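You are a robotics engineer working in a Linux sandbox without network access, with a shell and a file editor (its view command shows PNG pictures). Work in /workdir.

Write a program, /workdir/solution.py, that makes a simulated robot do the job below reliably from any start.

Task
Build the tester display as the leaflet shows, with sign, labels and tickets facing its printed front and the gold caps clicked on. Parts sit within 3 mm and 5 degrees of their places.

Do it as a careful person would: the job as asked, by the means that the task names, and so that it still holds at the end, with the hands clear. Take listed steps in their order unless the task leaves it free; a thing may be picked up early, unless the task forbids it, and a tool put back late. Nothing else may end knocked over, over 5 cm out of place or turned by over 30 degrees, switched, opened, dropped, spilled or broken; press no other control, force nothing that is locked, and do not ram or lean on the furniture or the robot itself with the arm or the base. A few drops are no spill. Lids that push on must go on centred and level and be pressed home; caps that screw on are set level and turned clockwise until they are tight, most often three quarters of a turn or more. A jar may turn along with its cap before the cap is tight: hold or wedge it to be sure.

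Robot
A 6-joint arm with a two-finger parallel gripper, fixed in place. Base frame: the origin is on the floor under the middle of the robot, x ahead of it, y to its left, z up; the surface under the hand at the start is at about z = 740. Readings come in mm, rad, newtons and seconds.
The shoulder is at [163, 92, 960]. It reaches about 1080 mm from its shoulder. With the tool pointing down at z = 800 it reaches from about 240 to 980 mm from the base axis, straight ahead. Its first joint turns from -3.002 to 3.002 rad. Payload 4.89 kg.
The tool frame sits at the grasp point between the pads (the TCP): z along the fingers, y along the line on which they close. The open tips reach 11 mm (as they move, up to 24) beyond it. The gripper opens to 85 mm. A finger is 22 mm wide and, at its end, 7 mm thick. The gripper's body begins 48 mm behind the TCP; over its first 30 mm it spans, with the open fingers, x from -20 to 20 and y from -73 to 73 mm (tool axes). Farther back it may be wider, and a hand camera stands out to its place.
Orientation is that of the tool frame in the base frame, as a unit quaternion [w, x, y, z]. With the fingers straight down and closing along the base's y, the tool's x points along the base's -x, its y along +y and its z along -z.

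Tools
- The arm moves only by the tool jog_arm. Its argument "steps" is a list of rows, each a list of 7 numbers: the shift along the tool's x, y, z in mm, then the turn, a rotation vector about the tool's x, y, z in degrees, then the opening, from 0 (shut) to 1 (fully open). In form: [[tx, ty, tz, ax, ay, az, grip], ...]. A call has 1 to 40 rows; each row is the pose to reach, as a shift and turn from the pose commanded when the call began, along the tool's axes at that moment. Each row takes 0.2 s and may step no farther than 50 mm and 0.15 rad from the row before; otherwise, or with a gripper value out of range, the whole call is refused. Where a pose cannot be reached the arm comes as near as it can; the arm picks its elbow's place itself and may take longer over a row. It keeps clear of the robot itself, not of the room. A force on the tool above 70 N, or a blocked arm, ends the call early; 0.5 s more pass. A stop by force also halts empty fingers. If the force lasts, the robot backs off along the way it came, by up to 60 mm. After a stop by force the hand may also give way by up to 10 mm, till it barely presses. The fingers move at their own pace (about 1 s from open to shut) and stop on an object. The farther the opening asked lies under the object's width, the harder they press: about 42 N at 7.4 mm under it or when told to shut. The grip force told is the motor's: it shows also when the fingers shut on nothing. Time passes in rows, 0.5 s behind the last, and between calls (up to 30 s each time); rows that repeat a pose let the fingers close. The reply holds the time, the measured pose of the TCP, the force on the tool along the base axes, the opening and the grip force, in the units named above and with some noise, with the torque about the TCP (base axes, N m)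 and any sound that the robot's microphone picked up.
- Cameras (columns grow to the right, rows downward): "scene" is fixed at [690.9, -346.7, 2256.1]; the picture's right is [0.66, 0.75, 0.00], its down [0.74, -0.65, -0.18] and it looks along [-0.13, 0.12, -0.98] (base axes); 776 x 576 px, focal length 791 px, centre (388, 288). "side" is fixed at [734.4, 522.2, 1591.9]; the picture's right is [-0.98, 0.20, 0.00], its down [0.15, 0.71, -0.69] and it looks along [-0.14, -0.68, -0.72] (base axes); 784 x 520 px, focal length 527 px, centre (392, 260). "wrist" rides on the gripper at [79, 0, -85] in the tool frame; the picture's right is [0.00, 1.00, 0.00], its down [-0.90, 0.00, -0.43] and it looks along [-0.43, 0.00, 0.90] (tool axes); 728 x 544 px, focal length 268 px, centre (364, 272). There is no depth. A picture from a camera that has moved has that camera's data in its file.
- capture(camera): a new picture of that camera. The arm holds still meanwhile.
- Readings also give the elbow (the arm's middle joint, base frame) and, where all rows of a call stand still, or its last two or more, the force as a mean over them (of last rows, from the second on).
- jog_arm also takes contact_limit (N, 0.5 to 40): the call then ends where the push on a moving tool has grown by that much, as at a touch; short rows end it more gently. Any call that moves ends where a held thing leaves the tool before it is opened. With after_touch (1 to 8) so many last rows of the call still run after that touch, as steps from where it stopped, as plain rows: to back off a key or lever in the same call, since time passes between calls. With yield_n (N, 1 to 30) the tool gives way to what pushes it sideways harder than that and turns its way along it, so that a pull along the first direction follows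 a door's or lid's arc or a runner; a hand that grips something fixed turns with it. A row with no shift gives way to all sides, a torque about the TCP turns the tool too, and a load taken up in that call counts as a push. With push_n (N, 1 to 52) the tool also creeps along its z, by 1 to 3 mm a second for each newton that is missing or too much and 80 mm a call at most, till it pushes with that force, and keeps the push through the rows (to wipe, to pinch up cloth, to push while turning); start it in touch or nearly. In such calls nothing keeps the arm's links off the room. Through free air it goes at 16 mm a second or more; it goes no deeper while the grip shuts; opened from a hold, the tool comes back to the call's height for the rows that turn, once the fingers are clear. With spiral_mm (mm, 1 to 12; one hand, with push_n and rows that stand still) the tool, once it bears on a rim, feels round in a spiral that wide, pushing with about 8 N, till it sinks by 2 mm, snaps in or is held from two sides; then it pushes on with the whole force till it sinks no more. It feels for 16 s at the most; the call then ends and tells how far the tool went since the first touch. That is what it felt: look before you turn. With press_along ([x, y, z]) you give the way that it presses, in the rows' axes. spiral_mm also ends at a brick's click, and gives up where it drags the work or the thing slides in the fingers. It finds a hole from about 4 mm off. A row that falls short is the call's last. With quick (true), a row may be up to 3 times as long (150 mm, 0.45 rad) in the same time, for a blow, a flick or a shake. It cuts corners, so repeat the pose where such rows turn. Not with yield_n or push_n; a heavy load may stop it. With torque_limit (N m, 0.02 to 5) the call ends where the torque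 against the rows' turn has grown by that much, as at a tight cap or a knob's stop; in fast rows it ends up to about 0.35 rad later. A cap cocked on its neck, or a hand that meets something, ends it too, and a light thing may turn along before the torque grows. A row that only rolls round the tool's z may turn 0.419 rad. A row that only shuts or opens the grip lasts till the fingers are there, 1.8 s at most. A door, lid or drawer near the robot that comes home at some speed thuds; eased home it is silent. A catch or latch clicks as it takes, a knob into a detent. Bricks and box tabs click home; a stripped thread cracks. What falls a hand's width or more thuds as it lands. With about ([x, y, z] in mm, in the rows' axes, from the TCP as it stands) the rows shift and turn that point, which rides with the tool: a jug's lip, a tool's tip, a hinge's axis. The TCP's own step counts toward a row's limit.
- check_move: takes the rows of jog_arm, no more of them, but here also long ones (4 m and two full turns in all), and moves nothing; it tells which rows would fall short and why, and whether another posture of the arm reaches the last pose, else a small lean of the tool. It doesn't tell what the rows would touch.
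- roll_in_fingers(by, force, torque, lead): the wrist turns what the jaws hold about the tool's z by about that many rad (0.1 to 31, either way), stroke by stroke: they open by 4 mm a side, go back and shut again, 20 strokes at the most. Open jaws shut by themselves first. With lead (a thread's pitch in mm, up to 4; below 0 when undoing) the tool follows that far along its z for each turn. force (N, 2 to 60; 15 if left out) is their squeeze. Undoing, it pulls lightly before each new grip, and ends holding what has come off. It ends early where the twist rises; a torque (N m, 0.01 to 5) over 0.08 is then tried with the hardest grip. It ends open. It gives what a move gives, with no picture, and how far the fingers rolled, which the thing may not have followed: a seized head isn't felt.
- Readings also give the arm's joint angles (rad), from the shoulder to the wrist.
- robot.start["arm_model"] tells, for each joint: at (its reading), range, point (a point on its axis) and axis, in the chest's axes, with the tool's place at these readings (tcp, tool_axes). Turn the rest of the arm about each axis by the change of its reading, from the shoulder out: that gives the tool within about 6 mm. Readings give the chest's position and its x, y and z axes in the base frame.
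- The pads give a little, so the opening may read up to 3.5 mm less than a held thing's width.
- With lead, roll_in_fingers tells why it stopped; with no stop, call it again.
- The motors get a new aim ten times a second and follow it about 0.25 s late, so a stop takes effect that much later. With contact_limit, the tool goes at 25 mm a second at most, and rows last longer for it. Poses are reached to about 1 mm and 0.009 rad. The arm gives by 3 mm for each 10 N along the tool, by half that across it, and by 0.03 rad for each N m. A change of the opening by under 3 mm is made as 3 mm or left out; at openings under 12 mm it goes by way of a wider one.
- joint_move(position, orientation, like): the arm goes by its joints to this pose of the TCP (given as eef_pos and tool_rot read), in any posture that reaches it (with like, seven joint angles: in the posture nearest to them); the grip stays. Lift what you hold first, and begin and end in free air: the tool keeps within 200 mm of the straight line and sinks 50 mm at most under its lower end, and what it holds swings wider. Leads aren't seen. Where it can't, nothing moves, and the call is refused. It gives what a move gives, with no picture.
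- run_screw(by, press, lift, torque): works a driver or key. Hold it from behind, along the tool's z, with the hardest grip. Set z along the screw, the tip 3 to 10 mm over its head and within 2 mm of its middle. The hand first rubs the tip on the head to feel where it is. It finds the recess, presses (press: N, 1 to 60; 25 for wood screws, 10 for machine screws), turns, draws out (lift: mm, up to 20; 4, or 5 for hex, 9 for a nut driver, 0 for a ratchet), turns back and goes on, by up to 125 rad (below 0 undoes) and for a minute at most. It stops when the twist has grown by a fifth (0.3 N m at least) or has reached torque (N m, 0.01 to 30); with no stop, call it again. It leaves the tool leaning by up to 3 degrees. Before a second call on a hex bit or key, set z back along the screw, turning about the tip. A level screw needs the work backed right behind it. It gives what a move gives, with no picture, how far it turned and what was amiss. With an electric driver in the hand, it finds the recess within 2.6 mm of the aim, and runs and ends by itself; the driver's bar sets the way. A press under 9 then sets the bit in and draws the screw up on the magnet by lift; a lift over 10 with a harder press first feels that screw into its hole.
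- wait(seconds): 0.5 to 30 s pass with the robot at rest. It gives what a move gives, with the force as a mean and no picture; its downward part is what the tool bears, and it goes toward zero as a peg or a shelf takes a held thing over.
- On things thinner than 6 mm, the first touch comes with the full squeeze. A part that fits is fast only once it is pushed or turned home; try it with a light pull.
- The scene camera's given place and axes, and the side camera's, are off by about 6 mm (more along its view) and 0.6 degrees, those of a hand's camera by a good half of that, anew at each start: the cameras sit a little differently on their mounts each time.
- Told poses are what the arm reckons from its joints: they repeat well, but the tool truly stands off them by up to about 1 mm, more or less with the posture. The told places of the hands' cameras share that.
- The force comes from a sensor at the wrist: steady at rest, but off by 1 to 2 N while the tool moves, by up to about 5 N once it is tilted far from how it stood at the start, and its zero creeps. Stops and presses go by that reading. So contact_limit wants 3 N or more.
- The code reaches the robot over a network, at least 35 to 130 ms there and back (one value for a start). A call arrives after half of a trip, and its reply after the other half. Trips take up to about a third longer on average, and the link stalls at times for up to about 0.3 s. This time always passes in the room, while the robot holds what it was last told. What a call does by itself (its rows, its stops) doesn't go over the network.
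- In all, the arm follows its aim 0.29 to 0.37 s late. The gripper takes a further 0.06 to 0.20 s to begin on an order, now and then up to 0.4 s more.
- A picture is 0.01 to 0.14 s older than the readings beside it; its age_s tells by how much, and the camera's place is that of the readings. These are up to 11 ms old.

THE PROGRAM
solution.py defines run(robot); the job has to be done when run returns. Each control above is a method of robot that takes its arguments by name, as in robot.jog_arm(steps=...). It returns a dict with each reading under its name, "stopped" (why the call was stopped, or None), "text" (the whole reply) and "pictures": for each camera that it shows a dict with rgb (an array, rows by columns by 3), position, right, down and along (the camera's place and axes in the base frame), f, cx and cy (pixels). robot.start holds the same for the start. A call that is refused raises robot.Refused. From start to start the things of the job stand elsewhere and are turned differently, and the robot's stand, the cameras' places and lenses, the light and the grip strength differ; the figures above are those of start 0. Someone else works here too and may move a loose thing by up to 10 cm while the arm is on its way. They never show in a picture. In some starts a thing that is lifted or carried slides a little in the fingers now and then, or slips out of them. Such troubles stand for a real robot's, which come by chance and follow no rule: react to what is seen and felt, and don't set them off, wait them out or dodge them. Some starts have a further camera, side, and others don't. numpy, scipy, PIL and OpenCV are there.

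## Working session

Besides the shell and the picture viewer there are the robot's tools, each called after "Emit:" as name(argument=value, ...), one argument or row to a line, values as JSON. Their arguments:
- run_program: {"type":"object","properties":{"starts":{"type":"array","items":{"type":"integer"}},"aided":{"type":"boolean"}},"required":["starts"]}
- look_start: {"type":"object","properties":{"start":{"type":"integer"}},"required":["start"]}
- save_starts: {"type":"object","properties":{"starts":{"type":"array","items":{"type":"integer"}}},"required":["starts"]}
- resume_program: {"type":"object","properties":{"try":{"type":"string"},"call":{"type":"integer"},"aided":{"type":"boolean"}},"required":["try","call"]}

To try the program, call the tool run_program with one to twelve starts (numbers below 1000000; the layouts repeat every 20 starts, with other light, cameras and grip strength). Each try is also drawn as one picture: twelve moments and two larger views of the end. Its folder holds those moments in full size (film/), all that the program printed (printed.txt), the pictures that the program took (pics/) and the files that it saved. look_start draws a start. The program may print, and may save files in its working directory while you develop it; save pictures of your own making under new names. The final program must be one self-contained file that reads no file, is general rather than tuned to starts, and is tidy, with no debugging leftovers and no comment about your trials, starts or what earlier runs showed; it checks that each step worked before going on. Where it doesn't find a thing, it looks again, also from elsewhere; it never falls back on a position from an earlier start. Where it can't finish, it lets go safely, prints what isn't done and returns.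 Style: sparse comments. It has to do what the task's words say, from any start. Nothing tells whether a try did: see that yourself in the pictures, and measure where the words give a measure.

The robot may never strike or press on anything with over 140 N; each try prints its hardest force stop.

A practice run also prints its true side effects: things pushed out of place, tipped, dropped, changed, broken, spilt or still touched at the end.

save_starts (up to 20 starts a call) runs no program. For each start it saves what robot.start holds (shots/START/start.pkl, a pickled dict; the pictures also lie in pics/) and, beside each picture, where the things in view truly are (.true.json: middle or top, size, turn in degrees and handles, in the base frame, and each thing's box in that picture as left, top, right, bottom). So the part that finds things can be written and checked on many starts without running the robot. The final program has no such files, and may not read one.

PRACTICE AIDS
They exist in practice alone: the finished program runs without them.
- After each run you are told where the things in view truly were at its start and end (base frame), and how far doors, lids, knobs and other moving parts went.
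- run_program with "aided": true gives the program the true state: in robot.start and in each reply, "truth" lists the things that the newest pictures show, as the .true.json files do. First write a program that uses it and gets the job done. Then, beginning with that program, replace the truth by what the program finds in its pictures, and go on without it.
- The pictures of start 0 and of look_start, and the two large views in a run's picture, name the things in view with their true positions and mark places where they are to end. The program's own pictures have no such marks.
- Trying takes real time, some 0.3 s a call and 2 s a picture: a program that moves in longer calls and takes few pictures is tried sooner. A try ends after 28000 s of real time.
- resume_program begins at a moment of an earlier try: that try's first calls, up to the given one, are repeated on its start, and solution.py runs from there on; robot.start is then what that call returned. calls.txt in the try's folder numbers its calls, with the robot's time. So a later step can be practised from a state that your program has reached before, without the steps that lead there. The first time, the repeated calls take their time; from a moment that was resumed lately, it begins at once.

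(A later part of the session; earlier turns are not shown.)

```bash
cd /workdir && sed -n 476,1000p solution.py
```

```text
# ---------------------------------------------------------------- seeing

class View:
    """A picture with its camera. For the hand camera also the tool's pose and the hand's outline."""

    def __init__(self, picture):
        self.rgb = np.asarray(picture["rgb"], np.float32)
        axes = np.array([picture["right"], picture["down"], picture["along"]], float).T
        self.told = frame(Rotation.from_matrix(axes).as_matrix(), picture["position"])
        self.camera, self.tool, self.blockers = self.told, None, []
        self.focal = picture["f"]
        self.centre = np.array([picture["cx"], picture["cy"]]) - 0.5

    def project(self, points, camera=None):
        camera = self.camera if camera is None else camera
        local = (points - camera[:3, 3]) @ camera[:3, :3]
        return local[..., :2] / np.maximum(local[..., 2:], 1e-3) * self.focal + self.centre

    def shows(self, points, blockers=(), border=4):
        pixels = self.project(points)
        size = np.array(self.rgb.shape[1::-1])
        seen = ((pixels > border) & (pixels < size - border)).all(1)
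        for solid in (*self.blockers, *blockers):
            seen &= ~solid.hides(self.camera[:3, 3], points)
        return seen

    def covered(self, pixels, solids, distance=1500.0):
        """Which pixels look at one of the solids, within a distance."""
        rays = unit(np.c_[(pixels - self.centre) / self.focal, np.ones(len(pixels))])
        ends, hit = apply(self.camera, distance * rays), np.zeros(len(pixels), bool)
        for solid in solids:
            hit |= solid.hides(self.camera[:3, 3], ends)
        return hit

    def sample(self, pixels, image=None):
        image = self.rgb if image is None else image
        flat = np.clip(pixels, -9, 9999).astype(np.float32).reshape(len(pixels), -1, 2)
        values = cv2.remap(image, flat[..., 0], flat[..., 1], cv2.INTER_LINEAR,
                           borderMode=cv2.BORDER_REPLICATE)
        return values.reshape(pixels.shape[:-1] + image.shape[2:])

    def colours(self, points):
        return self.sample(self.project(points))


class Trace:
    """The picture's edges that lie across a shape's outline, within reach pixels of it."""
    STEP = 0.25

    def __init__(self, view, shape, pose, reach, blockers=(), floor=-np.inf):
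        points, tangents = shape.outline(apply(inv(pose), view.camera[:3, 3]))
        world = apply(pose, points)
        pixels = view.project(world)
        along = view.project(apply(pose, points + 0.1 * tangents)) - pixels
        depth = norm(world - view.camera[:3, 3], axis=1)
        keep = view.shows(world, blockers) & (world[:, 2] > floor)
        keep &= norm(along, axis=1) * depth / view.focal > 0.015
        self.view, self.points, self.pixels = view, points[keep], pixels[keep]
        along = unit(along[keep])
        self.normals = np.c_[along[:, 1], -along[:, 0]]
        self.offsets = np.arange(-np.ceil(reach) - 2, np.ceil(reach) + 2.01, self.STEP)
        self.peaks = self.where = np.zeros((0, len(self.offsets)))
        if not keep.any():
            return
        across = self.pixels[:, None] + self.offsets[:, None] * self.normals[:, None]
        profile = sum(view.sample(across + k * along[:, None]) for k in (-1, 0, 1)) / 3
        slope = gaussian_filter1d(profile, 0.6 / self.STEP, axis=1, order=1) / self.STEP
        slope = slope.mean(2) if shape.bright else np.sqrt((slope ** 2).mean(2))
        before, after = np.roll(slope, 1, 1), np.roll(slope, -1, 1)
        level = np.maximum(slope - 1.5, 0)
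        self.peaks = np.where((slope > before) & (slope >= after), level / (level + 3), 0)
        bend = np.minimum(before - 2 * slope + after, -1e-6)
        self.where = self.offsets + self.STEP * np.clip((before - after) / (2 * bend), -1, 1)

    def jacobian(self, pose, axes):
        """Pixels across each edge for one mm or degree of each of the six motions about axes."""
        moved = [axes @ twist(0.05 * e) @ inv(axes) @ pose for e in np.eye(6)]
        return np.stack([((self.view.project(apply(m, self.points)) - self.pixels)
                          * self.normals).sum(1) / 0.05 for m in moved], 1)

    def nearest(self, reach):
        """Offset and strength of the likeliest edge for each sample."""
        score = self.peaks * np.exp(-(self.offsets / reach) ** 2) * (np.abs(self.offsets) < 1.5 * reach)
        rows, best = np.arange(len(score)), score.argmax(1)
        return self.where[rows, best], self.peaks[rows, best] * (score[rows, best] > 0)


def vote(shape, pose, views, span, axes, **hidden):
    """The motion within span that lays most of the outline on edges."""
    span = np.array(span, float)
    rates = [Trace(view, shape, pose, 0, **hidden).jacobian(pose, axes) for view in views]
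    if not sum(map(len, rates)):
        return np.zeros(6)
    typical = np.percentile(np.abs(np.vstack(rates)), 85, axis=0)
    cell = max(0.7, (np.prod((2 * span * typical + 1)[span > 0]) / 12000) ** (1 / (span > 0).sum()))
    steps = [np.linspace(-s, s, 2 * int(np.ceil(s * t / cell)) + 1) for s, t in zip(span, typical)]
    grid = np.array(list(itertools.product(*steps)), np.float32)
    score = np.zeros(len(grid))
    for view, rate in zip(views, rates):
        if len(rate):
            trace = Trace(view, shape, pose, min(90, (np.abs(rate) @ span).max()), **hidden)
            spread = gaussian_filter1d(trace.peaks, cell / Trace.STEP, axis=1).astype(np.float32)
            for row in range(0, len(rate), 1 + len(rate) // 400):
                index = (grid @ rate[row] - trace.offsets[0]) / Trace.STEP + 0.5
                score += spread[row].take(index.astype(int), mode="clip")
    score *= 1 - 0.03 * norm(grid / np.maximum(span, 1e-6), axis=1)
    return grid[score.argmax()].astype(float)


def fit(shape, pose, views, span, loose, axes=None, **hidden):
    """Lays a shape on the pictures. Returns its pose and the share of its outline that is borne out.

    span is how far to search and loose how far to trust each of the six motions about axes.
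    """
    own = axes is None
    axes = pose if own else axes
    start, span, loose = pose, np.array(span, float), np.array(loose, float)
    motion = vote(shape, pose, views, span, axes, **hidden) if span.any() else np.zeros(6)
    stiffness = 1 / np.maximum(loose, 1e-4) ** 2
    share = 0.0
    for reach in (2.5, 2.0, 1.5, 1.2, 1.2):
        here = axes @ twist(motion)
        pose = here @ inv(axes) @ start
        traces = [Trace(view, shape, pose, 1.5 * reach, **hidden) for view in views]
        traces = [trace for trace in traces if len(trace.points)]
        if sum(len(trace.points) for trace in traces) < 12:
            return pose, 0.0
        rate = np.vstack([trace.jacobian(pose, here) for trace in traces])
        offset, strength = np.hstack([trace.nearest(reach) for trace in traces])
        step = np.zeros(6)
        for _ in range(4):
            miss = offset - rate @ step
            weight = strength ** 2 / (1 + (3 * miss / reach) ** 2)
            step = np.linalg.solve(rate.T * weight @ rate + np.diag(stiffness),
                                   rate.T * weight @ offset - stiffness * motion)
        motion = untwist(twist(motion) @ twist(step))
        share = np.mean((np.abs(offset - rate @ step) < 0.8) & (strength > 0.25))
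    return axes @ twist(motion) @ inv(axes) @ start, share


def coloured(rgb, colour):
    """How well white-balanced pixels match a colour, from 0 to 1."""
    hue, tolerance, low, high = COLOURS[colour]
    hsv = cv2.cvtColor(np.float32(rgb).reshape(len(rgb), -1, 3), cv2.COLOR_RGB2HSV).reshape(rgb.shape)
    match = np.clip((tolerance - np.abs(wrap(hsv[..., 0] - hue))) / 4 + 0.5, 0, 1)
    match *= np.clip(np.minimum(hsv[..., 1] - low, high + 0.02 - hsv[..., 1]) / 0.06 + 0.5, 0, 1)
    darkest, brightest = BRIGHTNESS.get(colour, (25, 999))
    return np.float32(match * (hsv[..., 2] > darkest) * (hsv[..., 2] < brightest))


def white_of(view):
    pixels = view.rgb[::4, ::4].reshape(-1, 3)
    level = pixels.min(1)
    low, high = np.percentile(level, [85, 96])
    return np.median(pixels[(level >= low) & (level <= high)], axis=0)


def blur_of(view):
    """The variance of a picture's blur in pixels, by how much smoothing flattens its strongest edges."""
    fine, coarse = (np.hypot(*np.gradient(cv2.GaussianBlur(view.rgb.mean(2), (0, 0), s))) for s in (0.6, 2))
    edges = (coarse > np.percentile(coarse, 98)) & (fine >= 0.9 * cv2.dilate(fine, np.ones((3, 3))))
    ratio = np.median(fine[edges] / coarse[edges]) ** 2
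    return (4 - 0.36 * ratio) / (ratio - 1)


def plan_view(views, images, centre, half, cell):
    """Images laid onto the level plane through the frame centre; NaN where no view shows it."""
    x, y = grid_of(half, cell)
    points = apply(centre, np.stack([x, y, 0 * x], -1))
    total, count = np.zeros(x.shape), np.zeros(x.shape)
    for view, image in zip(views, images):
        seen = view.shows(points.reshape(-1, 3)).reshape(x.shape)
        total += seen * view.sample(view.project(points), image)
        count += seen
    return np.float32(np.where(count > 0, total / np.maximum(count, 1), np.nan))


def matches(plan, pattern, centre, cell, angles, contrast):
    """For each angle the pose at which the pattern fits the plan best, the best first."""
    found = []
    middle = (np.array(plan.shape[::-1]) - 1) / 2
    pattern = np.float32((pattern - pattern.mean()) / pattern.std() / pattern.size)
    rows, columns = pattern.shape
    for angle in angles:
        turning = cv2.getRotationMatrix2D(tuple(middle), float(angle), 1)
        turned = cv2.warpAffine(plan, turning, plan.shape[::-1], borderMode=cv2.BORDER_REPLICATE)
        mean, square = (cv2.blur(a, (columns, rows), anchor=(0, 0))[:1 - rows, :1 - columns]
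                        for a in (turned, turned ** 2))
        score = cv2.matchTemplate(turned, pattern, cv2.TM_CCORR)
        _, best, _, corner = cv2.minMaxLoc(score / np.sqrt(np.abs(square - mean ** 2) + contrast ** 2))
        offset = (corner + (np.array([columns, rows]) - 1) / 2 - middle) * cell
        found.append((best, centre @ turn(z=angle) @ shift(*offset)))
    return sorted(found, key=lambda match: -match[0])


def find_mat(views, around):
    cell, centre = 8.0, shift(*around[:2], TABLE_Z + MAT_THICKNESS)
    masks = []
    for view in views:
        rgb = cv2.GaussianBlur(view.rgb * (235 / white_of(view)), (0, 0), 1.2)
        masks.append(coloured(rgb, "mat") * (np.abs(rgb[..., 2] - 140) < 60))
    plan = np.nan_to_num(plan_view(views, masks, centre, (1150, 1150), cell))
    x, y = grid_of(np.array(MAT_SIZE) / 2 + 50, cell)
    pattern = np.float32((np.abs(x) < MAT_SIZE[0] / 2) & (np.abs(y) < MAT_SIZE[1] / 2))
    score, pose = matches(plan, pattern, centre, cell, range(0, 180, 3), 0.3)[0]
    return pose if score > 0.25 else None


def ink_on_paper(view):
    grey, ground = view.rgb.max(2) + 5, cv2.blur(view.rgb, (9, 9))
    colourless = cv2.dilate(np.ptp(view.rgb, axis=2), np.ones((3, 3))) < 0.15 * ground.max(2)
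    light = cv2.erode(ground.min(2), np.ones((5, 5))) > 0.42 * white_of(view).mean()
    return colourless * light * np.clip(0.85 - grey / cv2.morphologyEx(grey, cv2.MORPH_CLOSE, np.ones((7, 7))), 0, 0.3)


def find_leaflet(views, mat):
    """The middle of the leaflet's foot, by its print, or None."""
    cell, centre = 4.0, mat @ shift(0, MAT_SIZE[1] / 2 + 130, -MAT_THICKNESS)
    plan = np.sqrt(np.nan_to_num(plan_view(views, map(ink_on_paper, views), centre, (900, 120), cell)))
    plan = np.pad(plan, ((50, 50), (0, 0)))
    x, y = grid_of((LEAFLET_WIDTH / 2 + 50, 70), cell)
    pattern = np.float32(np.abs(x) < LEAFLET_WIDTH / 2) * ((np.abs(y) < 5) + 0.5 * (y > 35))
    score, pose = matches(plan, pattern, centre, cell, range(-20, 21), 0.1)[0]
    return pose if score > 0.15 else None


def find_plate(shape, views, mat, foot, enough, blockers=()):
    cell, centre = 3.0, raised(mat, foot + shape.height)
    images = [cv2.GaussianBlur(view.rgb.mean(2), (0, 0), 0.8) for view in views]
    plan = plan_view(views, images, centre, (520, 520), cell)
    plan = np.nan_to_num(plan, nan=float(np.nanmedian(plan)))
    best = None, enough
    for _, pose in matches(plan, shape.drawing(cell), centre, cell, range(0, 360, 3), 12)[:4]:
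        found = fit(shape, raised(pose, -shape.height), views, (9, 9, 0, 0, 0, 2.5),
                    (20, 20, 3, 0, 0, 5), blockers=blockers)
        best = max(best, found, key=lambda f: f[1])
    return best[0]


def colour_peaks(kind, colour, views, mat):
    """Poses at which the kind's core shows the colour from all views, the best first."""
    cell, height = 3.0, RACK_FLOOR if kind.rack else 0.0
    x, y = grid_of(np.array(MAT_SIZE) / 2 + (40, 75), cell)
    images = [cv2.GaussianBlur(coloured(cv2.GaussianBlur(view.rgb, (0, 0), 0.8), colour), (0, 0), 0.8)
              for view in views]
    total, count = np.zeros(x.shape), np.zeros(x.shape)
    core = kind.core
    floor = apply(mat, np.stack([x, y, 0 * x + height], -1))
    for view, image in zip(views, images):
        middle = floor + core[:, 2].mean() * UP
        steep = unit(view.camera[:3, 3] - middle)[..., 2] ** 2
        weight = steep * view.shows(middle.reshape(-1, 3)).reshape(x.shape)
        for point in core:
            total += weight * view.sample(view.project(floor + mat[:3, :3] @ point), image)
        count += weight * len(core)
    score = cv2.GaussianBlur(total / np.maximum(count, 0.3 * len(core)), (0, 0), 1)
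    score -= cv2.GaussianBlur(score, (0, 0), 9, borderType=cv2.BORDER_REPLICATE)
    rows, columns = np.nonzero((score == maximum_filter(score, 11)) & (score > 0.12))
    peaks = sorted(zip(rows, columns), key=lambda peak: -score[peak])
    return [mat @ shift(x[peak], y[peak], height) for peak in peaks]


def colour_share(part, pose, views, blockers=()):
    """How much of a part's core shows its colour; 1 if none of that is in sight."""
    shares = []
    for view in views if part.kind.core is not None else ():
        points = apply(pose, part.kind.core)
        points = points[view.shows(points, blockers)]
        if len(points) > 2:
            shares.append(sum(coloured(view.colours(points), colour) for colour in part.own_colours).mean())
    return np.mean(shares) if shares else 1.0


def evidence(view, colour, alike):
    """1 where a picture shows a colour, 0 where that may be one of the alike things or it is dark, else -1."""
    rgb = cv2.GaussianBlur(view.rgb, (0, 0), 0.7)
    image = coloured(rgb, "dark") - 1
    if colour in ("steel", "mirror"):
        image = np.maximum(image, coloured(rgb, "mat") * (colour == "mirror") - 1)
        rgb, colour = rgb * (245 / white_of(view).mean()), "steel"
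    rows, columns = np.nonzero(coloured(rgb, colour) > 0.5)
    image[rows, columns] = ~view.covered(np.c_[columns, rows], alike + view.blockers)
    return cv2.morphologyEx(image, cv2.MORPH_CLOSE, np.ones((5, 5)))


def edge_field(view):
    """The direction of a picture's edges as cosine and sine of twice their angle, shorter where they are faint."""
    rgb = cv2.GaussianBlur(np.sqrt(view.rgb + 5), (0, 0), 0.7)
    dy, dx = np.gradient(rgb, axis=(0, 1))
    field = cv2.GaussianBlur(np.dstack([(dy ** 2 - dx ** 2).sum(2), -2 * (dx * dy).sum(2)]), (0, 0), 0.8)
    return cv2.GaussianBlur(field / (norm(field, axis=2, keepdims=True) + 0.15), (0, 0), 1.0)


def blobs(shape, views, images, mat, hiding, floors, near):
    """The places just over the floors where the images show a colour from all sides, the likeliest first."""
    steps = np.arange(-520.0, 520, 5), np.arange(-220.0, 380, 5), np.arange(-7.0, 130, 5)
    grid = apply(mat, np.stack(np.meshgrid(*steps, indexing="ij"), -1))
    shown = np.array([view.sample(view.project(grid), image) for view, image in zip(views, images)])
    likely = (shown > 0.5).sum(0) > 1
    if not likely.any():
        return []
    heights = np.min([solid.distance(grid[likely]) for solid in floors], axis=0)
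    share, shown = np.zeros(likely.shape, np.float32), shown[:, likely]
    seen = np.array([view.shows(grid[likely], hiding) for view in views]) * np.abs(shown)
    share[likely] = (seen * (shown > 0)).sum(0) / (seen.sum(0) + 0.4) * (heights < min(shape.height, 33))
    labels, _ = label(maximum_filter(share, 3) > 0.68)
    labels, weights, points = labels[share > 0.68], share[share > 0.68] ** 3, grid[share > 0.68]
    found = []
    for number in np.unique(labels):
        inside = labels == number
        middle = np.average(points[inside], axis=0, weights=weights[inside])
        size = min(weights[inside].sum() / shape.radius, 1.5)
        found.append((size / (1 + norm((middle - near)[:2]) / 150), middle))
    return [middle for _, middle in sorted(found, key=lambda blob: -blob[0])]


class Likeness:
    """Scores many poses of a part at once, by the colours and edges that some views show around a point."""

    def __init__(self, part, views, alike, things, around, floor):
        self.shape, self.views, self.around, self.floor = part.kind.shape, views, around, floor
        self.rng = np.random.default_rng(0)
        points, self.normals = self.shape.patches(1200, self.rng)
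        self.paint = np.zeros(len(points), int)
        for colour, solid in part.kind.prints:
            self.paint[solid.distance(points) < 0] = part.colours.index(colour)
        edges = self.rng.permutation(self.shape.edges)[:70]
        self.points, self.edges = points - self.shape.middle, edges - np.r_[self.shape.middle, np.zeros(9)]
        self.images, self.fields = [], []
        for view in views:
            pixels = np.indices(view.rgb.shape[:2])[::-1, 2::4, 2::4]
            hidden = view.covered(pixels.reshape(2, -1).T, things + view.blockers,
                                  norm(view.camera[:3, 3] - around) - 0.3 * self.shape.radius)
            hidden = cv2.resize(np.float32(hidden).reshape(pixels.shape[1:]), view.rgb.shape[1::-1])[..., None]
            hidden[[0, -1]] = hidden[:, [0, -1]] = 1
            image = np.dstack([evidence(view, colour, alike[colour]) for colour in part.colours])
            image = cv2.GaussianBlur(image, (0, 0), 1.2).reshape(image.shape)
            self.images.append(image * (1 - hidden * (image < 0)))
            self.images[-1][[0, -1]] = self.images[-1][:, [0, -1]] = 0
            self.fields.append(edge_field(view) * (1 - hidden))

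    def colours(self, turns, places, count=150):
        """About the share of its silhouette that lies on its colours, less the share that lies on others."""
        points, normals, paint = self.points[:count], self.normals[:count], self.paint[:count]
        world, total = points @ turns.swapaxes(1, 2) + places[:, None], 0
        for view, image in zip(self.views, self.images):
            square = np.maximum(unit(view.camera[:3, 3] - self.around) @ turns @ normals.T, 0)
            total += (square * view.sample(view.project(world), image)[:, np.arange(len(paint)), paint]).mean(1)
        return 4 * total / len(self.views)

    def outline(self, turns, places):
        world, total = self.edges[:, :3] @ turns.swapaxes(1, 2) + places[:, None], 0
        further = world + self.edges[:, 3:6] @ turns.swapaxes(1, 2)
        for view, field in zip(self.views, self.fields):
            sight = unit(view.camera[:3, 3] - self.around) @ turns
            facing = np.maximum(sight @ self.edges[:, 6:9].T, sight @ self.edges[:, 9:].T) > 0
            pixels = view.project(world)
            dx, dy = np.moveaxis(unit(view.project(further) - pixels), 2, 0)
            cosine, sine = np.moveaxis(view.sample(pixels, field), 2, 0)
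            total += (facing * (cosine * (dx ** 2 - dy ** 2) + 2 * sine * dx * dy - 0.4)).mean(1)
        return total / len(self.views)

    def whole(self, turns, places):
        return self.colours(turns, places) + self.outline(turns, places)

    def climb(self, score, poses, sizes, tipping, tries=10):
        """Improves poses by random changes of shrinking sizes. Returns them with their scores, the best first."""
        turns, places = poses[:, :3, :3], poses[:, :3, 3]
        for size in sizes:
            change = self.rng.normal(0, size, (len(turns), tries, 6)) * (np.arange(tries) > 0)[:, None]
            change = change.reshape(-1, 6) * (tipping, tipping, 1, 1, 1, 1)
            turns = Rotation.from_rotvec(0.45 * change[:, :3]).as_matrix() @ turns.repeat(tries, 0)
            places = places.repeat(tries, 0) + (3 + 0.2 * self.shape.radius) * change[:, 3:]
            places[:, 2] = np.maximum(places[:, 2], self.floor - (turns[:, 2] @ self.points[:150].T).min(1))
            scores = score(turns, places).reshape(-1, tries)
            best = tries * np.arange(len(scores)) + scores.argmax(1)
            turns, places, scores = turns[best], places[best], scores.max(1)
        order = np.argsort(-scores)
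        return np.array(list(map(frame, turns[order], places[order]))), scores[order]

    def likely_poses(self, twins, tipping, count=120):
        """A few unlike poses that suit the views: level ones or, with tipping, any."""
        turns = Rotation.random(count, random_state=self.rng)
        if not tipping:
            turns = Rotation.from_rotvec(self.rng.uniform(-np.pi, np.pi, (count, 1)) * UP)
            turns *= Rotation.create_group("O")[np.arange(count) % 24]
        places = self.around + self.rng.normal(0, 0.25 * self.shape.radius, (count, 3))
        fresh = np.array(list(map(frame, turns.as_matrix(), places)))
        poses, _ = self.climb(self.colours, fresh, np.geomspace(1, 0.1, 14), tipping)
        fresh[:, :3, 3] = poses[0, :3, 3]
        twins = shift(*-self.shape.middle) @ twins @ shift(*self.shape.middle)
        poses = poses[:count // 2].repeat(2, 0) @ twins[np.arange(count) % len(twins)]
        poses, _ = self.climb(self.whole, np.vstack([poses, fresh]), np.geomspace(0.4, 0.08, 7), tipping)
        poses, scores = self.climb(self.whole, poses[:count // 4], np.geomspace(0.15, 0.01, 14), tipping)
        found = []
        for pose in poses[scores > max(0.75 * scores[0], 0.1)]:
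            apart = [self.shape.distance(apply(inv(other) @ pose, self.points)).max() for other in found]
            if len(found) < max(2, 5 / len(twins)) and min(apart, default=99) > 1 + self.shape.radius / 25:
                found.append(pose @ shift(*-self.shape.middle))
        return found


def marks(part, pose, views, blockers=()):
    """Above zero if a part's groove, mouth or print shows where the pose has it, below if it doesn't."""
    if part.kind is POST:
        points, normal = spots([10], (-6, 0, 6), POST_TOP - np.arange(10, GROOVE - 8, 3)), (1, 0, 0)
    elif part.kind in (POT, CUP):
        points, normal = spots(*[np.linspace(-10, 10, 30)] * 2, [part.kind.shape.height]), UP
    elif part.kind is TICKET:
        points, normal = spots(np.linspace(-14, 14, 50), [-1.5], np.linspace(16, 21, 8)), (0, -1, 0)
    elif part.kind is SIGN:
        points, normal = spots(np.linspace(-70, 70, 70), [-1.5], np.linspace(25, 70, 22)), (0, -1, 0)
    else:
        return 0.0
    points, found = apply(pose, points), []
    for view in views:
        sight = view.camera[:3, 3] - points.mean(0)
        square = unit(sight) @ pose[:3, :3] @ normal
        seen = view.shows(points, blockers)
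        if square > 0.3 and seen.mean() > (0.5 if part.kind in (SIGN, TICKET) else 0.999):
            rgb = view.colours(points[seen])
            if part.kind is POST:
                one, middle, other = rgb.reshape(3, -1).mean(1)
                contrast = np.log((one + other + 2) / (2 * middle + 2))
            elif part.kind is CUP:
                contrast = 0.5 - np.median(rgb) / white_of(view).mean()
            else:
                contrast = np.ptp(np.percentile(rgb.min(1) / (rgb.max(1) + 5), [25, 95]))
            found.append((contrast if part.kind is CUP else square / norm(sight), contrast))
    return max(found)[1] - 0.13 if found else 0.0


def label_turn(pose, views, blockers=()):
    """By how much a tester's label is turned off the front of pose."""
    angles = np.arange(-180.0, 180.0)
    out = np.c_[np.sin(np.radians(angles)), -np.cos(np.radians(angles)), 0 * angles]
    points = apply(pose, 15 * out[:, None] + LABEL_HEIGHTS[:, None] * UP)
    evidence, looked, rise = np.zeros((3, 360))
    for view in views:
        sight = apply(inv(pose), view.camera[:3, 3]) - 15 * out - 37 * UP
        square = (unit(sight) * out).sum(1)
        seen = view.shows(points.reshape(-1, 3), blockers).reshape(360, -1)
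        good = (square > np.maximum(0.1, 0.35 * norm(unit(sight)[:, :2], axis=1))) & (seen.sum(1) >= 6)
        if good.any():
            rgb = view.colours(points)
            pale = rgb.min(2) / np.maximum(rgb.max(2), 1)
            level = np.nanpercentile(np.where(seen, pale, np.nan)[good], 65, axis=1)
            evidence[good] += np.clip((level - 0.68) / 0.15, -1, 1)
            looked += good
            slope = gaussian_filter1d(pale, 1.5, axis=0, order=1, mode="wrap")
            rise += good * (slope * seen).mean(1) * square / norm(sight, axis=1)
    window = np.abs(wrap(angles[:, None] - angles)) < LABEL_HALF_ANGLE
    rough = np.argmax(window @ (evidence - 0.02 * gaussian_filter1d(np.float64(looked > 0), 30, mode="wrap")))
    if (window[rough] & (evidence > 0)).sum() < 15:
        return angles[rough] if evidence[np.abs(angles) < 35].sum() < -15 else 0.0
    near = angles[rough] + np.arange(-14, 14.1, 0.25)
    left, right = (np.interp(near + s * LABEL_HALF_ANGLE, angles, rise, period=360) for s in (-1, 1))
    return wrap(near[gaussian_filter1d(left - right, 6).argmax()])


def drawn(word, width, height, cell):
    image = cv2.putText(np.zeros((200, 600), np.uint8), word, (20, 130), cv2.FONT_HERSHEY_TRIPLEX, 4, 255, 9)
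    left, top, columns, rows = cv2.boundingRect(image)
    image = np.float32(image[top:top + rows, left:left + columns][::-1])
    image = cv2.resize(image, (round(width / cell), round(height / cell)), interpolation=cv2.INTER_AREA)
    return cv2.GaussianBlur(np.pad(image, 6), (0, 0), 1.5)


def lettering_turn(part, pose, view):
    """By how much the word on a pot's lid is turned, or None if it doesn't show."""
    cell = 0.3
    x, y = grid_of((19, 19), cell)
    points = apply(pose, np.stack([x, y, 0 * x + part.kind.shape.height], -1))
    inside = np.hypot(x, y) < 17
    if not view.shows(points[inside]).all():
        return None
    rgb = view.colours(points)
    pale = cv2.GaussianBlur(rgb.min(2) / (rgb.max(2) + 5), (0, 0), 0.8)
    ink = inside * cv2.morphologyEx(pale, cv2.MORPH_TOPHAT, np.ones((19, 19)))
    word, angle = drawn(*LID_WORDS[part.colour], cell), 0.0
    for angles in (np.arange(0, 360, 4), np.arange(-4, 4.1, 0.25)):
        score, match = matches(ink, word, np.eye(4), cell, angle + angles, 0.01)[0]
        angle = heading(match)
    return angle if score > 0.7 else None


def calibrate(views, poses, base):
    """The hand camera's true place against its told one, and the base's pose, from views of it."""
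    found = []
    for view, pose in zip(views, poses):
        trace = Trace(view, BASE, pose, 2)
        offset, strength = trace.nearest(1.3)
        good = strength > 0.3
        found.append((trace.points[good], trace.normals[good],
                      (trace.pixels + offset[:, None] * trace.normals)[good]))

    def unpack(x):
        return twist(x[:6]), base @ standing(x[6:9], x[9])

    def misses(x):
        error, pose = unpack(x)
        return np.concatenate([((view.project(apply(pose, points), view.told @ error) - pixels)
                                * normals).sum(1) for view, (points, normals, pixels) in zip(views, found)])

    rough = least_squares(misses, np.zeros(10))
    fine = least_squares(misses, rough.x, loss="cauchy", f_scale=0.4)
    return unpack(fine.x)



# ---------------------------------------------------------------- the arm

FULL_OPENING = 85.0
# The elbow's stretch (1 is straight), the first and the last joint's angles, and balls round the wrist.
Posture = collections.namedtuple("Posture", "stretch swing roll balls")


def tip_reach(opening):
    """How far the finger tips stand beyond the TCP."""
    return 24.3 - 0.94 * (57.15 - np.sqrt(57.15 ** 2 - (opening / 2 - 4.9) ** 2))


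def finger_solids(opening):
    inner, tip = opening / 2, tip_reach(opening)
```

```bash
cd /workdir && sed -n 1000,1590p solution.py
```

```text
    inner, tip = opening / 2, tip_reach(opening)
    solids = [Solid((-20, -42, -100), (20, 42, -48))]
    for s in (-1, 1):
        solids += [Solid((-11, s * inner, tip - 38), (11, s * (inner + 7), tip)),
                   Solid((-8, s * inner, tip - 42), (8, s * (inner + 13), tip - 6)),
                   Solid((-14, s * inner, -45), (14, s * (inner + 30), tip - 41)),
                   Solid((-20, s * inner / 2, -60), (20, s * (inner + 8), -36)),
                   Solid((-14, s * 30, -84), (14, s * (62 + opening / 8), tip - 62))]
    return solids


@functools.lru_cache(None)
def hand_points(opening):
    solids = finger_solids(opening) + [Solid((-55, -15, -120), (-32, 15, -83)),
                                       Solid((35, -15, -125), (97, 15, -83))]
    return np.vstack([s.surface(7) for s in solids] + [drum(38, -200, -100).surface(12)])


def yaw_and_swing(tool):
    """A tool's turn about the vertical, and its lean as a rotation vector after that turn."""
    down = tool[:3, :3] @ pointing_down()[:3, :3].T
    _, _, z, w = Rotation.from_matrix(down).as_quat()
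    yaw = np.degrees(2 * np.arctan2(z, w))
    return yaw, untwist(turn(z=-yaw) @ frame(down))[3:]


def between(a, b, step, angle_step, spins=0):
    """Tool poses from a to b that start and end gently, with so many full turns added to the yaw."""
    (yaw, swing), (last_yaw, last_swing) = yaw_and_swing(a), yaw_and_swing(b)
    turning, leaning, way = wrap(last_yaw - yaw) + 360 * spins, last_swing - swing, b[:3, 3] - a[:3, 3]
    count = int(np.ceil(1.6 * max(norm(way) / step, (abs(turning) + norm(leaning)) / angle_step) + 1e-3))
    return [standing(a[:3, 3] + t * way, yaw + t * turning) @ turn(*swing + t * leaning) @ pointing_down()
            for t in (1 - np.cos(np.pi * np.arange(1, count + 1) / count)) / 2]


def way_out(tool):
    """Upward, but not against either finger."""
    return unit(UP - tool[:3, 1] * tool[2, 1])


class Arm:
    """Moves the tool, keeps track of the commanded pose, and knows what the arm reaches."""

    def __init__(self, robot):
        self.robot, self.snapped, self.barred = robot, False, []
        self.read(robot.start)
        self.aim, self.opening = self.pose, FULL_OPENING
        model = robot.start["arm_model"]
        point, axis, tcp = np.array(model["point"]), np.array(model["axis"]), np.array(model["tcp"])
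        self.shoulder = point[0] + robot.start["chest position"]
        self.upper = norm(np.cross(point[3] - point[1], axis[1]))
        self.fore = norm(np.cross(point[4] - point[3], axis[1]))
        self.length = (tcp - point[5]) @ axis[6]
        self.wrist = abs((tcp - point[4]) @ axis[5])
        self.offset = (tcp - self.length * axis[6] - point[0]) @ axis[1]
        self.roll_limit = np.degrees(model["range"][6][1]) - 10

    def read(self, reply):
        self.reply = reply
        w, x, y, z = reply["tool_rot"]
        self.pose = frame(Rotation.from_quat([x, y, z, w]).as_matrix(), reply["eef_pos"])
        self.width = reply["width"]
        self.snapped |= "snap" in str(reply.get("heard"))

    def posture(self, pose):
        along = pose[:3, 2]
        centre = pose[:3, 3] - self.length * along
        out = centre - self.shoulder
        swing = np.arctan2(out[1], out[0]) - np.arcsin(min(1, self.offset / norm(out[:2])))
        side = np.array([-np.sin(swing), np.cos(swing), 0])
        back = unit(np.cross(side, along))
        roll = np.degrees(np.arctan2(np.cross(back, pose[:3, 0]) @ along, back @ pose[:3, 0]))
        joint = centre + self.wrist * back
        span = joint - self.offset * side - self.shoulder
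        cosine = (norm(span) ** 2 + self.fore ** 2 - self.upper ** 2) / (2 * norm(span) * self.fore)
        elbow = turn(*side * np.degrees(np.arccos(min(1, cosine))))[:3, :3] @ -unit(span)
        end = joint - self.offset * side
        balls = [centre - 20 * along, centre + 50 * back, joint + 20 * back, (joint + end) / 2, end,
                 end - 20 * side, end + 70 * elbow, end + 140 * elbow]
        return Posture(norm(span) / (self.upper + self.fore), np.degrees(swing), roll, np.array(balls))

    def reaches(self, pose, slack=0.0):
        stretch, swing, roll, balls = self.posture(pose)
        return (0.24 - slack < stretch < 0.992 + slack / 3 and abs(roll) < self.roll_limit + 400 * slack
                and swing > -103 - 200 * slack and all(slack or norm(balls[2] - ball) > 50 for ball in self.barred))

    def sweep(self, a, b, step=44.0, angle_step=7.5):
        """Poses from a to b, turning the way that the last joint allows."""
        short = between(a, b, step, angle_step)
        rolls = np.array([self.posture(pose).roll for pose in [a] + short])
        spins = int(np.round((np.unwrap(rolls, period=360)[-1] - rolls[-1]) / 360))
        return between(a, b, step, angle_step, spins) if spins else short

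    def jog(self, poses, **options):
        """One call. Returns why it stopped, or None."""
        start = self.aim
        rows = [[*map(float, untwist(inv(start) @ pose)), self.opening / FULL_OPENING] for pose in poses]
        try:
            self.read(self.robot.jog_arm(steps=rows, **options))
        except self.robot.Refused as refusal:
            raise Trouble(f"a move was refused ({refusal})") from refusal
        stopped = self.reply["stopped"]
        way = unit(poses[-1][:3, 3] - start[:3, 3])
        if stopped and "row's line" in stopped and np.allclose(start[:3, :3], poses[-1][:3, :3]):
            self.aim = shift(*way * (way @ (self.pose[:3, 3] - start[:3, 3]))) @ start
        elif stopped:
            self.aim = self.pose
        else:
            self.aim = poses[-1]
        return stopped

    def follow(self, poses):
        """Goes through poses in free air."""
        while poses:
            count = 1
            while count < min(len(poses), 40) and norm(untwist(inv(self.aim) @ poses[count])[3:]) < 170:
                count += 1
            stopped = self.jog(poses[:count])
            if stopped:
                raise Trouble(f"a move stopped ({stopped})")
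            short = untwist(inv(self.aim) @ self.pose)
            if norm(short[:3]) > 12 or norm(short[3:]) > 6:
                self.aim = self.pose
                self.barred.append(self.posture(poses[-1]).balls[2])
                raise NoWay("a move fell short")
            poses = poses[count:]
        error = untwist(inv(self.aim) @ self.pose)
        self.aim = self.aim @ twist(error * np.where(np.abs(error) > (1, 1, 1, 0.5, 0.5, 0.5), 1, 0.25))

    def glide(self, pose, step=25.0):
        self.follow(self.sweep(self.aim, pose, step))

    def settle(self, pose, tolerance=0.45):
        """Goes to a pose close by and trims what the joints' friction leaves."""
        self.glide(pose)
        for _ in range(3):
            error = (pose[:3, 3] - self.pose[:3, 3]) * (1, 1, 0)
            if norm(error) < tolerance:
                break
            self.jog([shift(*0.7 * error) @ self.aim])

    def advance(self, way, limit, step=5.0):
        """Shifts by way until the force has grown by limit. Tells whether it did."""
        count = int(np.clip(np.ceil(norm(way) / step), 1, 40))
        stopped = self.jog([shift(*way * (i + 1) / count) @ self.aim for i in range(count)],
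                           contact_limit=limit)
        if stopped and "force" not in stopped:
            raise Trouble(f"a move stopped ({stopped})")
        return bool(stopped)

    def press(self, force, way=np.zeros(3)):
        """Pushes down with a force while it shifts by way, and comes up again."""
        self.jog([shift(*way * i / 12) @ self.aim for i in range(1, 13)], push_n=force,
                 press_along=[float(-c) for c in self.aim[2, :3]])
        self.jog(between(self.aim, raised(self.aim, 20 + 0.6 * force), 15, 5))
        self.aim = self.pose

    def grip(self, opening):
        self.opening = float(np.clip(opening, 0, FULL_OPENING))
        self.jog([self.aim])

    def holds(self):
        self.jog([self.aim] * 4)
        return self.width > 1.2 and self.reply["grip_force"] > 2.5


# ---------------------------------------------------------------- the bench

TALLEST = 235.0
WHITE = 180.0  # the level to which white is brought in the hand camera's pictures
WRIST_RADIUS = 52.0
SIGHT = np.array([[79.0, 0.0, -85.0], [-0.17, 0.0, 0.985]])


def gap(points, solids, enough):
    """The least distance from the points to the solids, as far as it is under enough."""
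    low, high = points.min(0) - enough, points.max(0) + enough
    for solid in solids:
        extent = np.abs(solid.pose[:3, :3]) @ solid.half
        if (solid.pose[:3, 3] + extent > low).all() and (solid.pose[:3, 3] - extent < high).all():
            enough = min(enough, solid.distance(points).min())
    return enough


class Bench:
    """Knows what stands where, and takes the hand and its camera from place to place in between."""

    def __init__(self, robot):
        self.robot, self.arm = robot, Arm(robot)
        self.parts = leaflet()
        self.mat = self.base = self.leaflet = None
        self.surveyed, self.asides = False, itertools.cycle((70, -50, 130))
        self.held = self.hold = None
        self.error, self.mounts = np.eye(4), []
        self.balance = self.sharpening = None
        self.rng = np.random.default_rng(0)

    def part_of(self, kind):
        return next(part for part in self.parts if part.kind is kind)

    def standing_about(self, *but):
        return [p for p in self.parts if p.pose is not None and p is not self.held and p not in but]

    def things(self, *but):
        solids = [solid for part in self.standing_about(*but) for solid in part.solids()]
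        return solids + ([] if self.base is None or BASE in but else [BASE.solids[0].at(self.base)])

    def racks(self):
        return [block(*p.kind.rack[:2], -RACK_FLOOR, p.kind.rack[2] - RACK_FLOOR).at(p.home)
                for p in self.parts if p.home is not None]

    def floors(self):
        return [MAT.solids[0].at(self.mat), block(3000, 3000, -99, -MAT_THICKNESS).at(self.mat)]

    def grounds(self):
        return self.floors() + [BASE.solids[0].at(self.base)]

    def clear_of_ground(self, points):
        """Each point's distance from table, mat and base, with the base's holes left free."""
        on_base = apply(inv(self.base), points)
        base = np.where(BASE.over_holes(on_base), on_base[:, 2] + 18, BASE.distance(on_base))
        return np.min([base] + [solid.distance(points) for solid in self.floors()], axis=0)

    def cloths(self):
        return [block(300, 500, -MAT_THICKNESS, 25, s * (MAT_SIZE[0] / 2 + 160)).at(self.mat) for s in (-1, 1)]

    def room(self):
        """The wall and the leaning leaflet behind the mat, the cloths beside it, and the robot's stand."""
        foot, width = shift(0, MAT_SIZE[1] / 2 + 30, -MAT_THICKNESS), 1800
        if self.leaflet is not None:
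            foot, width = inv(self.mat) @ self.leaflet @ shift(y=-12), LEAFLET_WIDTH + 100
        solids = [block(width, 200, 0, 380, 0, 100).at(foot @ turn(x=-27)),
                  block(3000, 200, -99, 1500, 0, WALL_Y + 100)]
        if not self.surveyed:
            solids.append(block(MAT_SIZE[0] + 40, MAT_SIZE[1] + 40, 0, TALLEST))
        stand = [drum(200, -999, -110).at(shift(*self.arm.shoulder)), drum(120, -110, 90).at(shift(*self.arm.shoulder))]
        cloths = [cloth for cloth in self.cloths()
                  if all(cloth.distance(part.pose[None, :3, 3]) > 8 + 50 * part.fallen for part in self.standing_about())]
        return [solid.at(self.mat) for solid in solids] + cloths + stand

    def obstacles(self, *but):
        return self.room() + self.racks() + self.things(*but)

    def clearance(self, pose, opening, solids, enough, laden=False):
        points = hand_points(round(opening))
        if laden and self.held:
            points = np.vstack([points, apply(self.hold, self.held.kind.shape.skin)])
        wrist = gap(self.arm.posture(pose).balls, solids, enough + WRIST_RADIUS) - WRIST_RADIUS
        return gap(apply(pose, points), solids, wrist) if wrist > 0 else wrist

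    def within_reach(self, pose):
        inward = unit((self.arm.shoulder - pose[:3, 3]) * (1, 1, 0))
        for _ in range(60):
            if self.arm.posture(pose).stretch > 0.965:
                pose = shift(*10 * inward) @ pose
        return pose

    def routes(self, start, goal):
        """Ways from start to goal: straight, over the top, by the front, and then any way round."""
        yield [goal]
        top = max(start[2, 3], goal[2, 3])
        forward = -self.mat[:3, 1]
        options = itertools.product((0, 30, 70, 120, 180, 250, 330), (0, 50, 90, 150), (0, 50, 150))
        for rise, out, back in sorted(options, key=sum):
            ends = shift(*out * forward) @ start, shift(*back * forward) @ goal
            above = [self.within_reach(raised(pose, top + rise - pose[2, 3])) for pose in ends]
            yield [ends[0], *above, ends[1], goal]
        rng = np.random.default_rng(0)
        for size in np.linspace(60, 260, 300):
            ends = [raised(pose, rng.choice((0, 25, 60))) for pose in (start, goal)]
            vias = [self.within_reach(shift(*size * rng.uniform((-1, -1, 0), 1)) @ pose) for pose in ends]
            yield [ends[0], *vias, ends[1], goal]

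    def travel(self, goal):
        arm, start = self.arm, self.arm.aim
        solids = self.obstacles() + self.floors()
        opening = arm.width if self.held else max(arm.width, arm.opening)
        ends = [(pose[:3, 3], self.clearance(pose, opening, solids, 18, True)) for pose in (start, goal)]
        rooms = {}

        def free(pose, widening):
            key = pose.round(2).tobytes()
            if key not in rooms:
                reached = arm.reaches(pose, 0.01) or norm((pose - start)[:3, 3]) < 40
                rooms[key] = self.clearance(pose, opening, solids, 20, True) if reached else -np.inf
            return rooms[key] >= min(18, *(room - 1.5 + widening * norm(pose[:3, 3] - end)
                                           for end, room in ends))

        for widening, count in ((0.12, 85), (0.04, 85), (0.04, None), (0.0, None)):
            for route in itertools.islice(self.routes(start, goal), count):
                if all(free(pose, widening) for pose in route):
                    poses = [pose for a, b in zip([start] + route, route)
                             if not np.allclose(a, b, atol=1e-3) for pose in arm.sweep(a, b)]
                    if all(free(pose, widening) for pose in poses):
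                        return arm.follow(poses)
        raise NoWay("there is no free way for the hand")

    def vantage(self, point, distance, yaw=0.0, lean=0.0):
        """A tool pose from which the camera sees a point well, or None."""
        solids = self.obstacles() + self.floors()
        pose = frame((self.mat @ pointing_down(yaw, lean))[:3, :3])
        pose = shift(*point - apply(pose, SIGHT[0] + distance * SIGHT[1])) @ pose
< truncated lines 303-307 >
...n None

    def look(self):
        view = View(self.robot.capture(camera="wrist")["pictures"]["wrist"])
        if self.balance is None:
            self.balance, self.sharpening = WHITE / white_of(view), np.clip(2 * blur_of(view) - 0.9, 0, 2)
        detail = view.rgb - cv2.GaussianBlur(view.rgb, (0, 0), 1)
        view.rgb = np.float32(np.maximum(view.rgb + self.sharpening * detail, 0) * self.balance)
        self.mounts.append(untwist(inv(self.arm.pose) @ view.told))
        view.tool = view.told @ inv(twist(np.median(self.mounts, axis=0)))
        view.camera = view.told @ self.error
        view.blockers = [solid.at(view.tool, 0.3) for solid in finger_solids(self.arm.width + 1.2)]
        return view

    def look_from(self, stations):
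        views = []
        for station in stations:
            pose = self.vantage(*station)
            if pose is not None:
                with contextlib.suppress(NoWay):
                    self.travel(pose)
                    views.append(self.look())
        return views

    def overview(self, aside=0):
        side = 1 if apply(inv(self.mat), self.arm.aim[:3, 3])[0] > 0 else -1
        there = [(apply(self.mat, (side * x, aside - 40, 0)), 410) for x in (330, 110, -110, -330)]
        back = [(apply(self.mat, (side * x, aside - 30, 0)), 450, 0, 25) for x in (-270, 0, 270)]
        return self.look_from(there + back)

    def look_round(self, point, distance):
        turns = (-90, 30), (0, 30), (0, -10), (90, 30), (160, 20)
        return self.look_from([(point, distance, *turning) for turning in turns])


class Surveyor(Bench):
    """Finds the mat, the base and the parts, and the hand camera's true place."""

    def find_mat(self):
        for _ in range(4):
            picture = self.robot.capture(camera="scene")["pictures"]["scene"]
            self.mat = find_mat([View(picture)], self.arm.pose[:3, 3])
            if self.mat is not None:
                if self.mat[:3, 1] @ (self.mat[:3, 3] - self.arm.shoulder) < 0:
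                    self.mat = self.mat @ turn(z=180)
                return
            inward = unit((self.arm.shoulder - self.arm.aim[:3, 3]) * (1, 1, 0))
            self.arm.glide(shift(*40 * inward + 50 * UP) @ self.arm.aim)
        raise Trouble("the mat isn't to be seen")

    def find_base(self, views):
        """The base's rough pose; views gains closer ones."""
        for _ in range(2):
            base = find_plate(BASE, views, self.mat, BASE_THICKNESS, 0.25)
            middle = (self.mat if base is None else base)[:3, 3]
            views += self.look_from([(middle, 340, 90), (middle, 340, -90)])
            if base is not None:
                return standing(middle, heading(base))
        raise Trouble("the base isn't to be seen")

    def calibrate(self, views, span):
        fits = [fit(BASE, self.base, [view], (span, span, 0.7 * span, 0, 0, span / 8), (20, 20, 9, 1, 1, 2),
                    blockers=self.things(BASE)) for view in views]
        good = [(view, pose) for view, (pose, share) in zip(views, fits) if share > 0.5]
        if len(good) < 3:
            raise Trouble("the base isn't seen well enough")
        self.error, self.base = calibrate(*zip(*good), self.base)
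        self.mat[2, 3] = self.base[2, 3] - BASE_THICKNESS
        for view in views:
            view.camera = view.told @ self.error

    def survey(self):
        self.surveyed, self.base = False, None
        for part in self.parts:
            part.pose = part.home = None
        self.find_mat()
        views = self.overview()
        self.base = self.find_base(views)
        self.calibrate(views, 12)
        self.mat, _ = fit(MAT, self.mat, views, (40, 40, 0, 0, 0, 4), (50, 50, 0, 0, 0, 5),
                          blockers=self.things())
        self.leaflet = find_leaflet(views, self.mat)
        order = (SHELF, POST, SIGN, TESTER, SUPPORT, POT, CAP, TICKET, CUP)
        for part in sorted(self.parts, key=lambda p: order.index(p.kind)):
            pose, score = self.locate(part, views)
            part.pose = pose if score > 0.42 else None
        self.surveyed = all(part.pose is not None for part in self.parts if part.kind is POST)
        middle = self.base[:3, 3]
        views += self.look_from([(middle, 200, -90), (middle, 230, 0, 25), (middle, 190, 0, -10),
                                 (middle, 200, 90), (middle, 220, 170, -15)])
        self.calibrate(views, 3)
        for part in self.standing_about():
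            part.pose = self.facing(part, self.refit(part, part.pose, views, 2)[0], views)
            if part.kind.rack:
                part.home = standing(part.pose[:3, 3], heading(part.pose))
        self.find_missing(views)
        self.surveyed = True

    def survey_again(self):
        """Looks whether the base and the loose parts are still where they were, and finds them if not."""
        views = self.overview()
        try:
            self.follow_base(views)
        except Trouble:
            self.move_base(self.find_base(views))
            self.follow_base(views, 6)
        for part in self.standing_about():
            if not part.done:
                pose, score = self.rate(part, part.pose, views, 3)
                if score < 0.55 or norm((pose - part.pose)[:3, 3]) > 3:
                    part.lose()
        self.find_missing(views)

    def find_missing(self, views):
        for part in self.parts:
            if part.pose is None:
                part.pose = self.search(part, views)
        if any(part.pose is None for part in self.parts):
            views = views + self.overview(next(self.asides))
            for part in self.parts:
                if part.pose is None:
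                    part.pose = self.search(part, views)

    def move_base(self, base):
        for part in self.parts:
            if part.done:
                part.pose = base @ inv(self.base) @ part.pose
        self.base = base

    def follow_base(self, views, span=3):
        hiding = self.held.solids() if self.held else []
        base, share = fit(BASE, self.base, views, (span, span, 0, 0, 0, span / 6), (5, 5, 1, 0, 0, 1),
                          blockers=self.things(BASE) + hiding)
        covered = any(part.pose is None for part in self.parts if part.kind in (SIGN, SHELF))
        if share < (0.33 if covered else 0.5):
            raise Trouble("the base isn't where it was")
        self.move_base(base)

    def refit(self, part, pose, views, span):
        """A loose part's pose and the share of its outline that is borne out."""
        kind, askew = part.kind, tilt(pose) > 3
        yaw = 0 if kind.round and tilt(pose) < 8 else 10
        loose = np.array([30, 30, 0.6, 0, 0, yaw])
        spans = np.array([span, span, 0, 0, 0, min(span, yaw, 6)])
        racked = kind.rack and tilt(pose) < 8
        if kind is SIGN and racked:
            loose[3], spans[3] = 3, 4 * (span < 6)
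        elif len(views) > 2 and askew:
            loose[2:5] = 4, 8, 8
        axes = standing(apply(pose, kind.shape.middle * (tilt(pose) > 20)), heading(pose))
        pose, share = fit(kind.shape, pose, views, spans, loose, axes,
                          blockers=self.things(part) + ([] if racked else self.racks()),
                          floor=self.mat[2, 3] + kind.rack[2] + 1 if racked else part.veil(pose))
        return self.rested(part, pose), share

    def rested(self, part, pose):
        """The pose of a fallen part, put right on the surface that it lies on."""
        if tilt(pose) < 20:
            return pose
        shape, up = part.kind.shape, pose[2, :3]
        if norm(up - up.round()) * shape.radius < 1.5 and not part.kind.round:
            pose = pose @ shift(*shape.middle) @ turn(*np.degrees(np.cross(up.round(), up))) @ shift(*-shape.middle)
        air = gap(apply(pose, shape.skin), self.grounds(), 9)
        return raised(pose, -air * (abs(air) < 2))

    def rate(self, part, guess, views, span):
        pose, share = self.refit(part, guess, views, span)
        return pose, share * min(1.0, 0.4 + colour_share(part, pose, views, self.things(part)))

    def guesses(self, part, views):
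        """Poses in which a part may be standing on the mat or in its rack."""
        kind, others = part.kind, self.things(part)
        if kind is SHELF:
            levels = (0, BASE_THICKNESS) if self.surveyed else (0,)
            return [find_plate(kind.shape, views, self.mat, level, 0.0, others) for level in levels]
        poses = [pose for pose in colour_peaks(kind, part.colour, views, self.mat)
                 if gap(apply(pose, [(0, 0, 12)]), others, 9) > 6
                 and sum(view.shows(apply(pose, kind.core), others).mean() > 0.6 for view in views) > 1][:8]
        if kind is SIGN:
            poses += [pose @ shift(y=-2) @ turn(x=-3) for pose in poses]
        if kind is POT:
            for pose in list(poses):
                on_mat = apply(inv(self.mat), pose[:3, 3])
                over = np.abs(on_mat[:2]) - np.array(MAT_SIZE) / 2
                if over.max() > -5:
                    out = np.sign(on_mat) * np.r_[over == over.max(), 0]
                    poses.append(pose @ shift(*-5 * out - 4 * UP) @ turn(*14 * np.cross(UP, out)))
                    poses.append(raised(pose, -MAT_THICKNESS))
        return poses

    def locate(self, part, views):
        """The pose of a part that stands upright, and how well the views bear it out."""
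        pose, score = None, 0.0
        for guess in self.guesses(part, views):
            if guess is not None and score < 0.85:
                pose, score = max((pose, score), self.rate(part, guess, views, 9), key=lambda f: f[1])
        return None if pose is None else self.facing(part, pose, views), score

    def alike(self, part):
        """For each of a part's colours the other things that may show it."""
        table = [(3000, 1000, -10, -9, 0, s * (MAT_SIZE[1] / 2 + 498)) for s in (-1, 1)]
        table += [(1000, 3000, -10, -9, s * (MAT_SIZE[0] / 2 + 498)) for s in (-1, 1)]
        small = self.things(part, BASE, self.part_of(SHELF))
        others = {"white": self.things(part) + [block(*piece).at(self.mat) for piece in table],
                  "wood": small + self.racks(), "gold": small + self.cloths()}
        return {colour: [solid.at(np.eye(4), 1) for solid in others.get(colour, small)]
                for colour in part.colours}

    def scrutinise(self, part, views, around):
        """The pose of a part that lies in any way around a point, and how well close views bear it out."""
        kind, about = part.kind, self.things(part) + self.racks()
        under = circle(kind.shape.radius, 0)[:, :3] + around * (1, 1, 0)
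        floor = next(z for z in self.mat[2, 3] + np.arange(-10, 30) if self.clear_of_ground(under + z * UP).max() > 0)
        likeness = Likeness(part, views, self.alike(part), about, around, floor - 1)
        twins = np.array([kind.twin(*twin) for twin in kind.twins])
        swing = 180 / kind.shape.radius
        span = np.array([1.5, 1.5, 1.5 + kind.shape.height / 40, swing, swing, 0 if kind.round else 2])

        def judged(pose, handicap, span):
            pose, share = fit(kind.shape, pose, views, span, 2 * span, pose @ shift(*kind.shape.middle),
                              blockers=about, floor=part.veil(pose))
            skin = apply(pose, kind.shape.skin)
            colours = likeness.colours(pose[None, :3, :3], apply(pose, [kind.shape.middle]), None)[0]
            share += np.clip(marks(part, pose, views, about), -0.1, 0.1)
            rests = gap(skin, about + self.floors(), 9) < 4 and self.clear_of_ground(skin).min() > -3
            return (rests * (share + colours / 2 - handicap), pose,
                    share * min(1.0, (1 if part.at_home(pose) else 0.5) + 1.5 * colours))

        guesses = [(pose, 0.04 * tipping) for tipping in (0, 1) for pose in likeness.likely_poses(twins, tipping)]
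        guesses += [] if part.pose is None else [(part.pose, 0)]
        found = [judged(pose @ twin, handicap, span) for (pose, handicap), twin in itertools.product(guesses, twins)]
        found.sort(key=lambda f: -f[0])
        found += [judged(pose, 0.04, 2.5 * span) for _, pose, share in found[:2] if share < 0.75]
        worth, pose, share = max(found, key=lambda f: f[0], default=(0, None, 0))
        if worth <= 0:
            return None, 0.0
        if tilt(pose) < 3:
            pose = standing(pose[:3, 3], heading(pose))
        return self.rested(part, self.facing(part, pose, views)), share

    def look_closely(self, part, point):
        views, part.doubted = self.look_round(point, 150 + part.kind.shape.radius), True
        return self.scrutinise(part, views, point) if len(views) > 1 else (None, 0.0)

    def whereabouts(self, part, views):
        """Places at which a part's colour shows in views from afar, the likeliest first."""
        alike = self.alike(part)
        hiding = self.grounds() + self.room()
        hiding += [solid.at(np.eye(4), 2) for solid in self.things(part, BASE) + self.racks()]
        floors = self.grounds() + self.racks() + [s for p in self.standing_about() if p.kind is SHELF for s in p.solids()]
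        images = [np.max([evidence(view, colour, alike[colour]) for colour in part.own_colours], axis=0)
                  for view in views]
        near = self.base[:3, 3] if part.last_seen is None else part.last_seen
        return blobs(part.kind.shape, views, images, self.mat, hiding, floors, near)

    def search(self, part, views):
        """The pose of a part that may stand or lie anywhere, or None."""
        upright, score = self.locate(part, views)
        places = self.whereabouts(part, views)[:3]
        if score > 0.42:
            part.pose = upright
            places.insert(0, apply(upright, part.kind.shape.middle))
        if part.last_seen is not None:
            places.append(np.r_[part.last_seen[:2], self.base[2, 3]])
        best = (upright, score - 0.1)
        for i, place in enumerate(places):
            if all(norm(place - other) > 0.6 * part.kind.shape.radius for other in places[:i]):
                best = max(best, self.look_closely(part, place), key=lambda found: found[1])
                if best[1] > 0.66:
                    break
        return best[0] if best[1] > 0.55 else None

    def facing(self, part, pose, views):
        """A part's pose, turned as its groove or its print shows."""
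        kind, others = part.kind, self.things(part)
        if kind is TESTER and tilt(pose) < 20:
            return pose @ turn(z=label_turn(pose, views, others))
        if kind is POT and tilt(pose) < 20:
            for view in sorted(views, key=lambda v: norm(v.camera[:3, 3] - pose[:3, 3])):
                angle = lettering_turn(part, pose, view)
                if angle is not None:
                    return pose @ turn(z=angle)
        if kind.round:
            return pose
        near = [view for view in views if kind is POST or norm(view.camera[:3, 3] - pose[:3, 3]) < 260]
```

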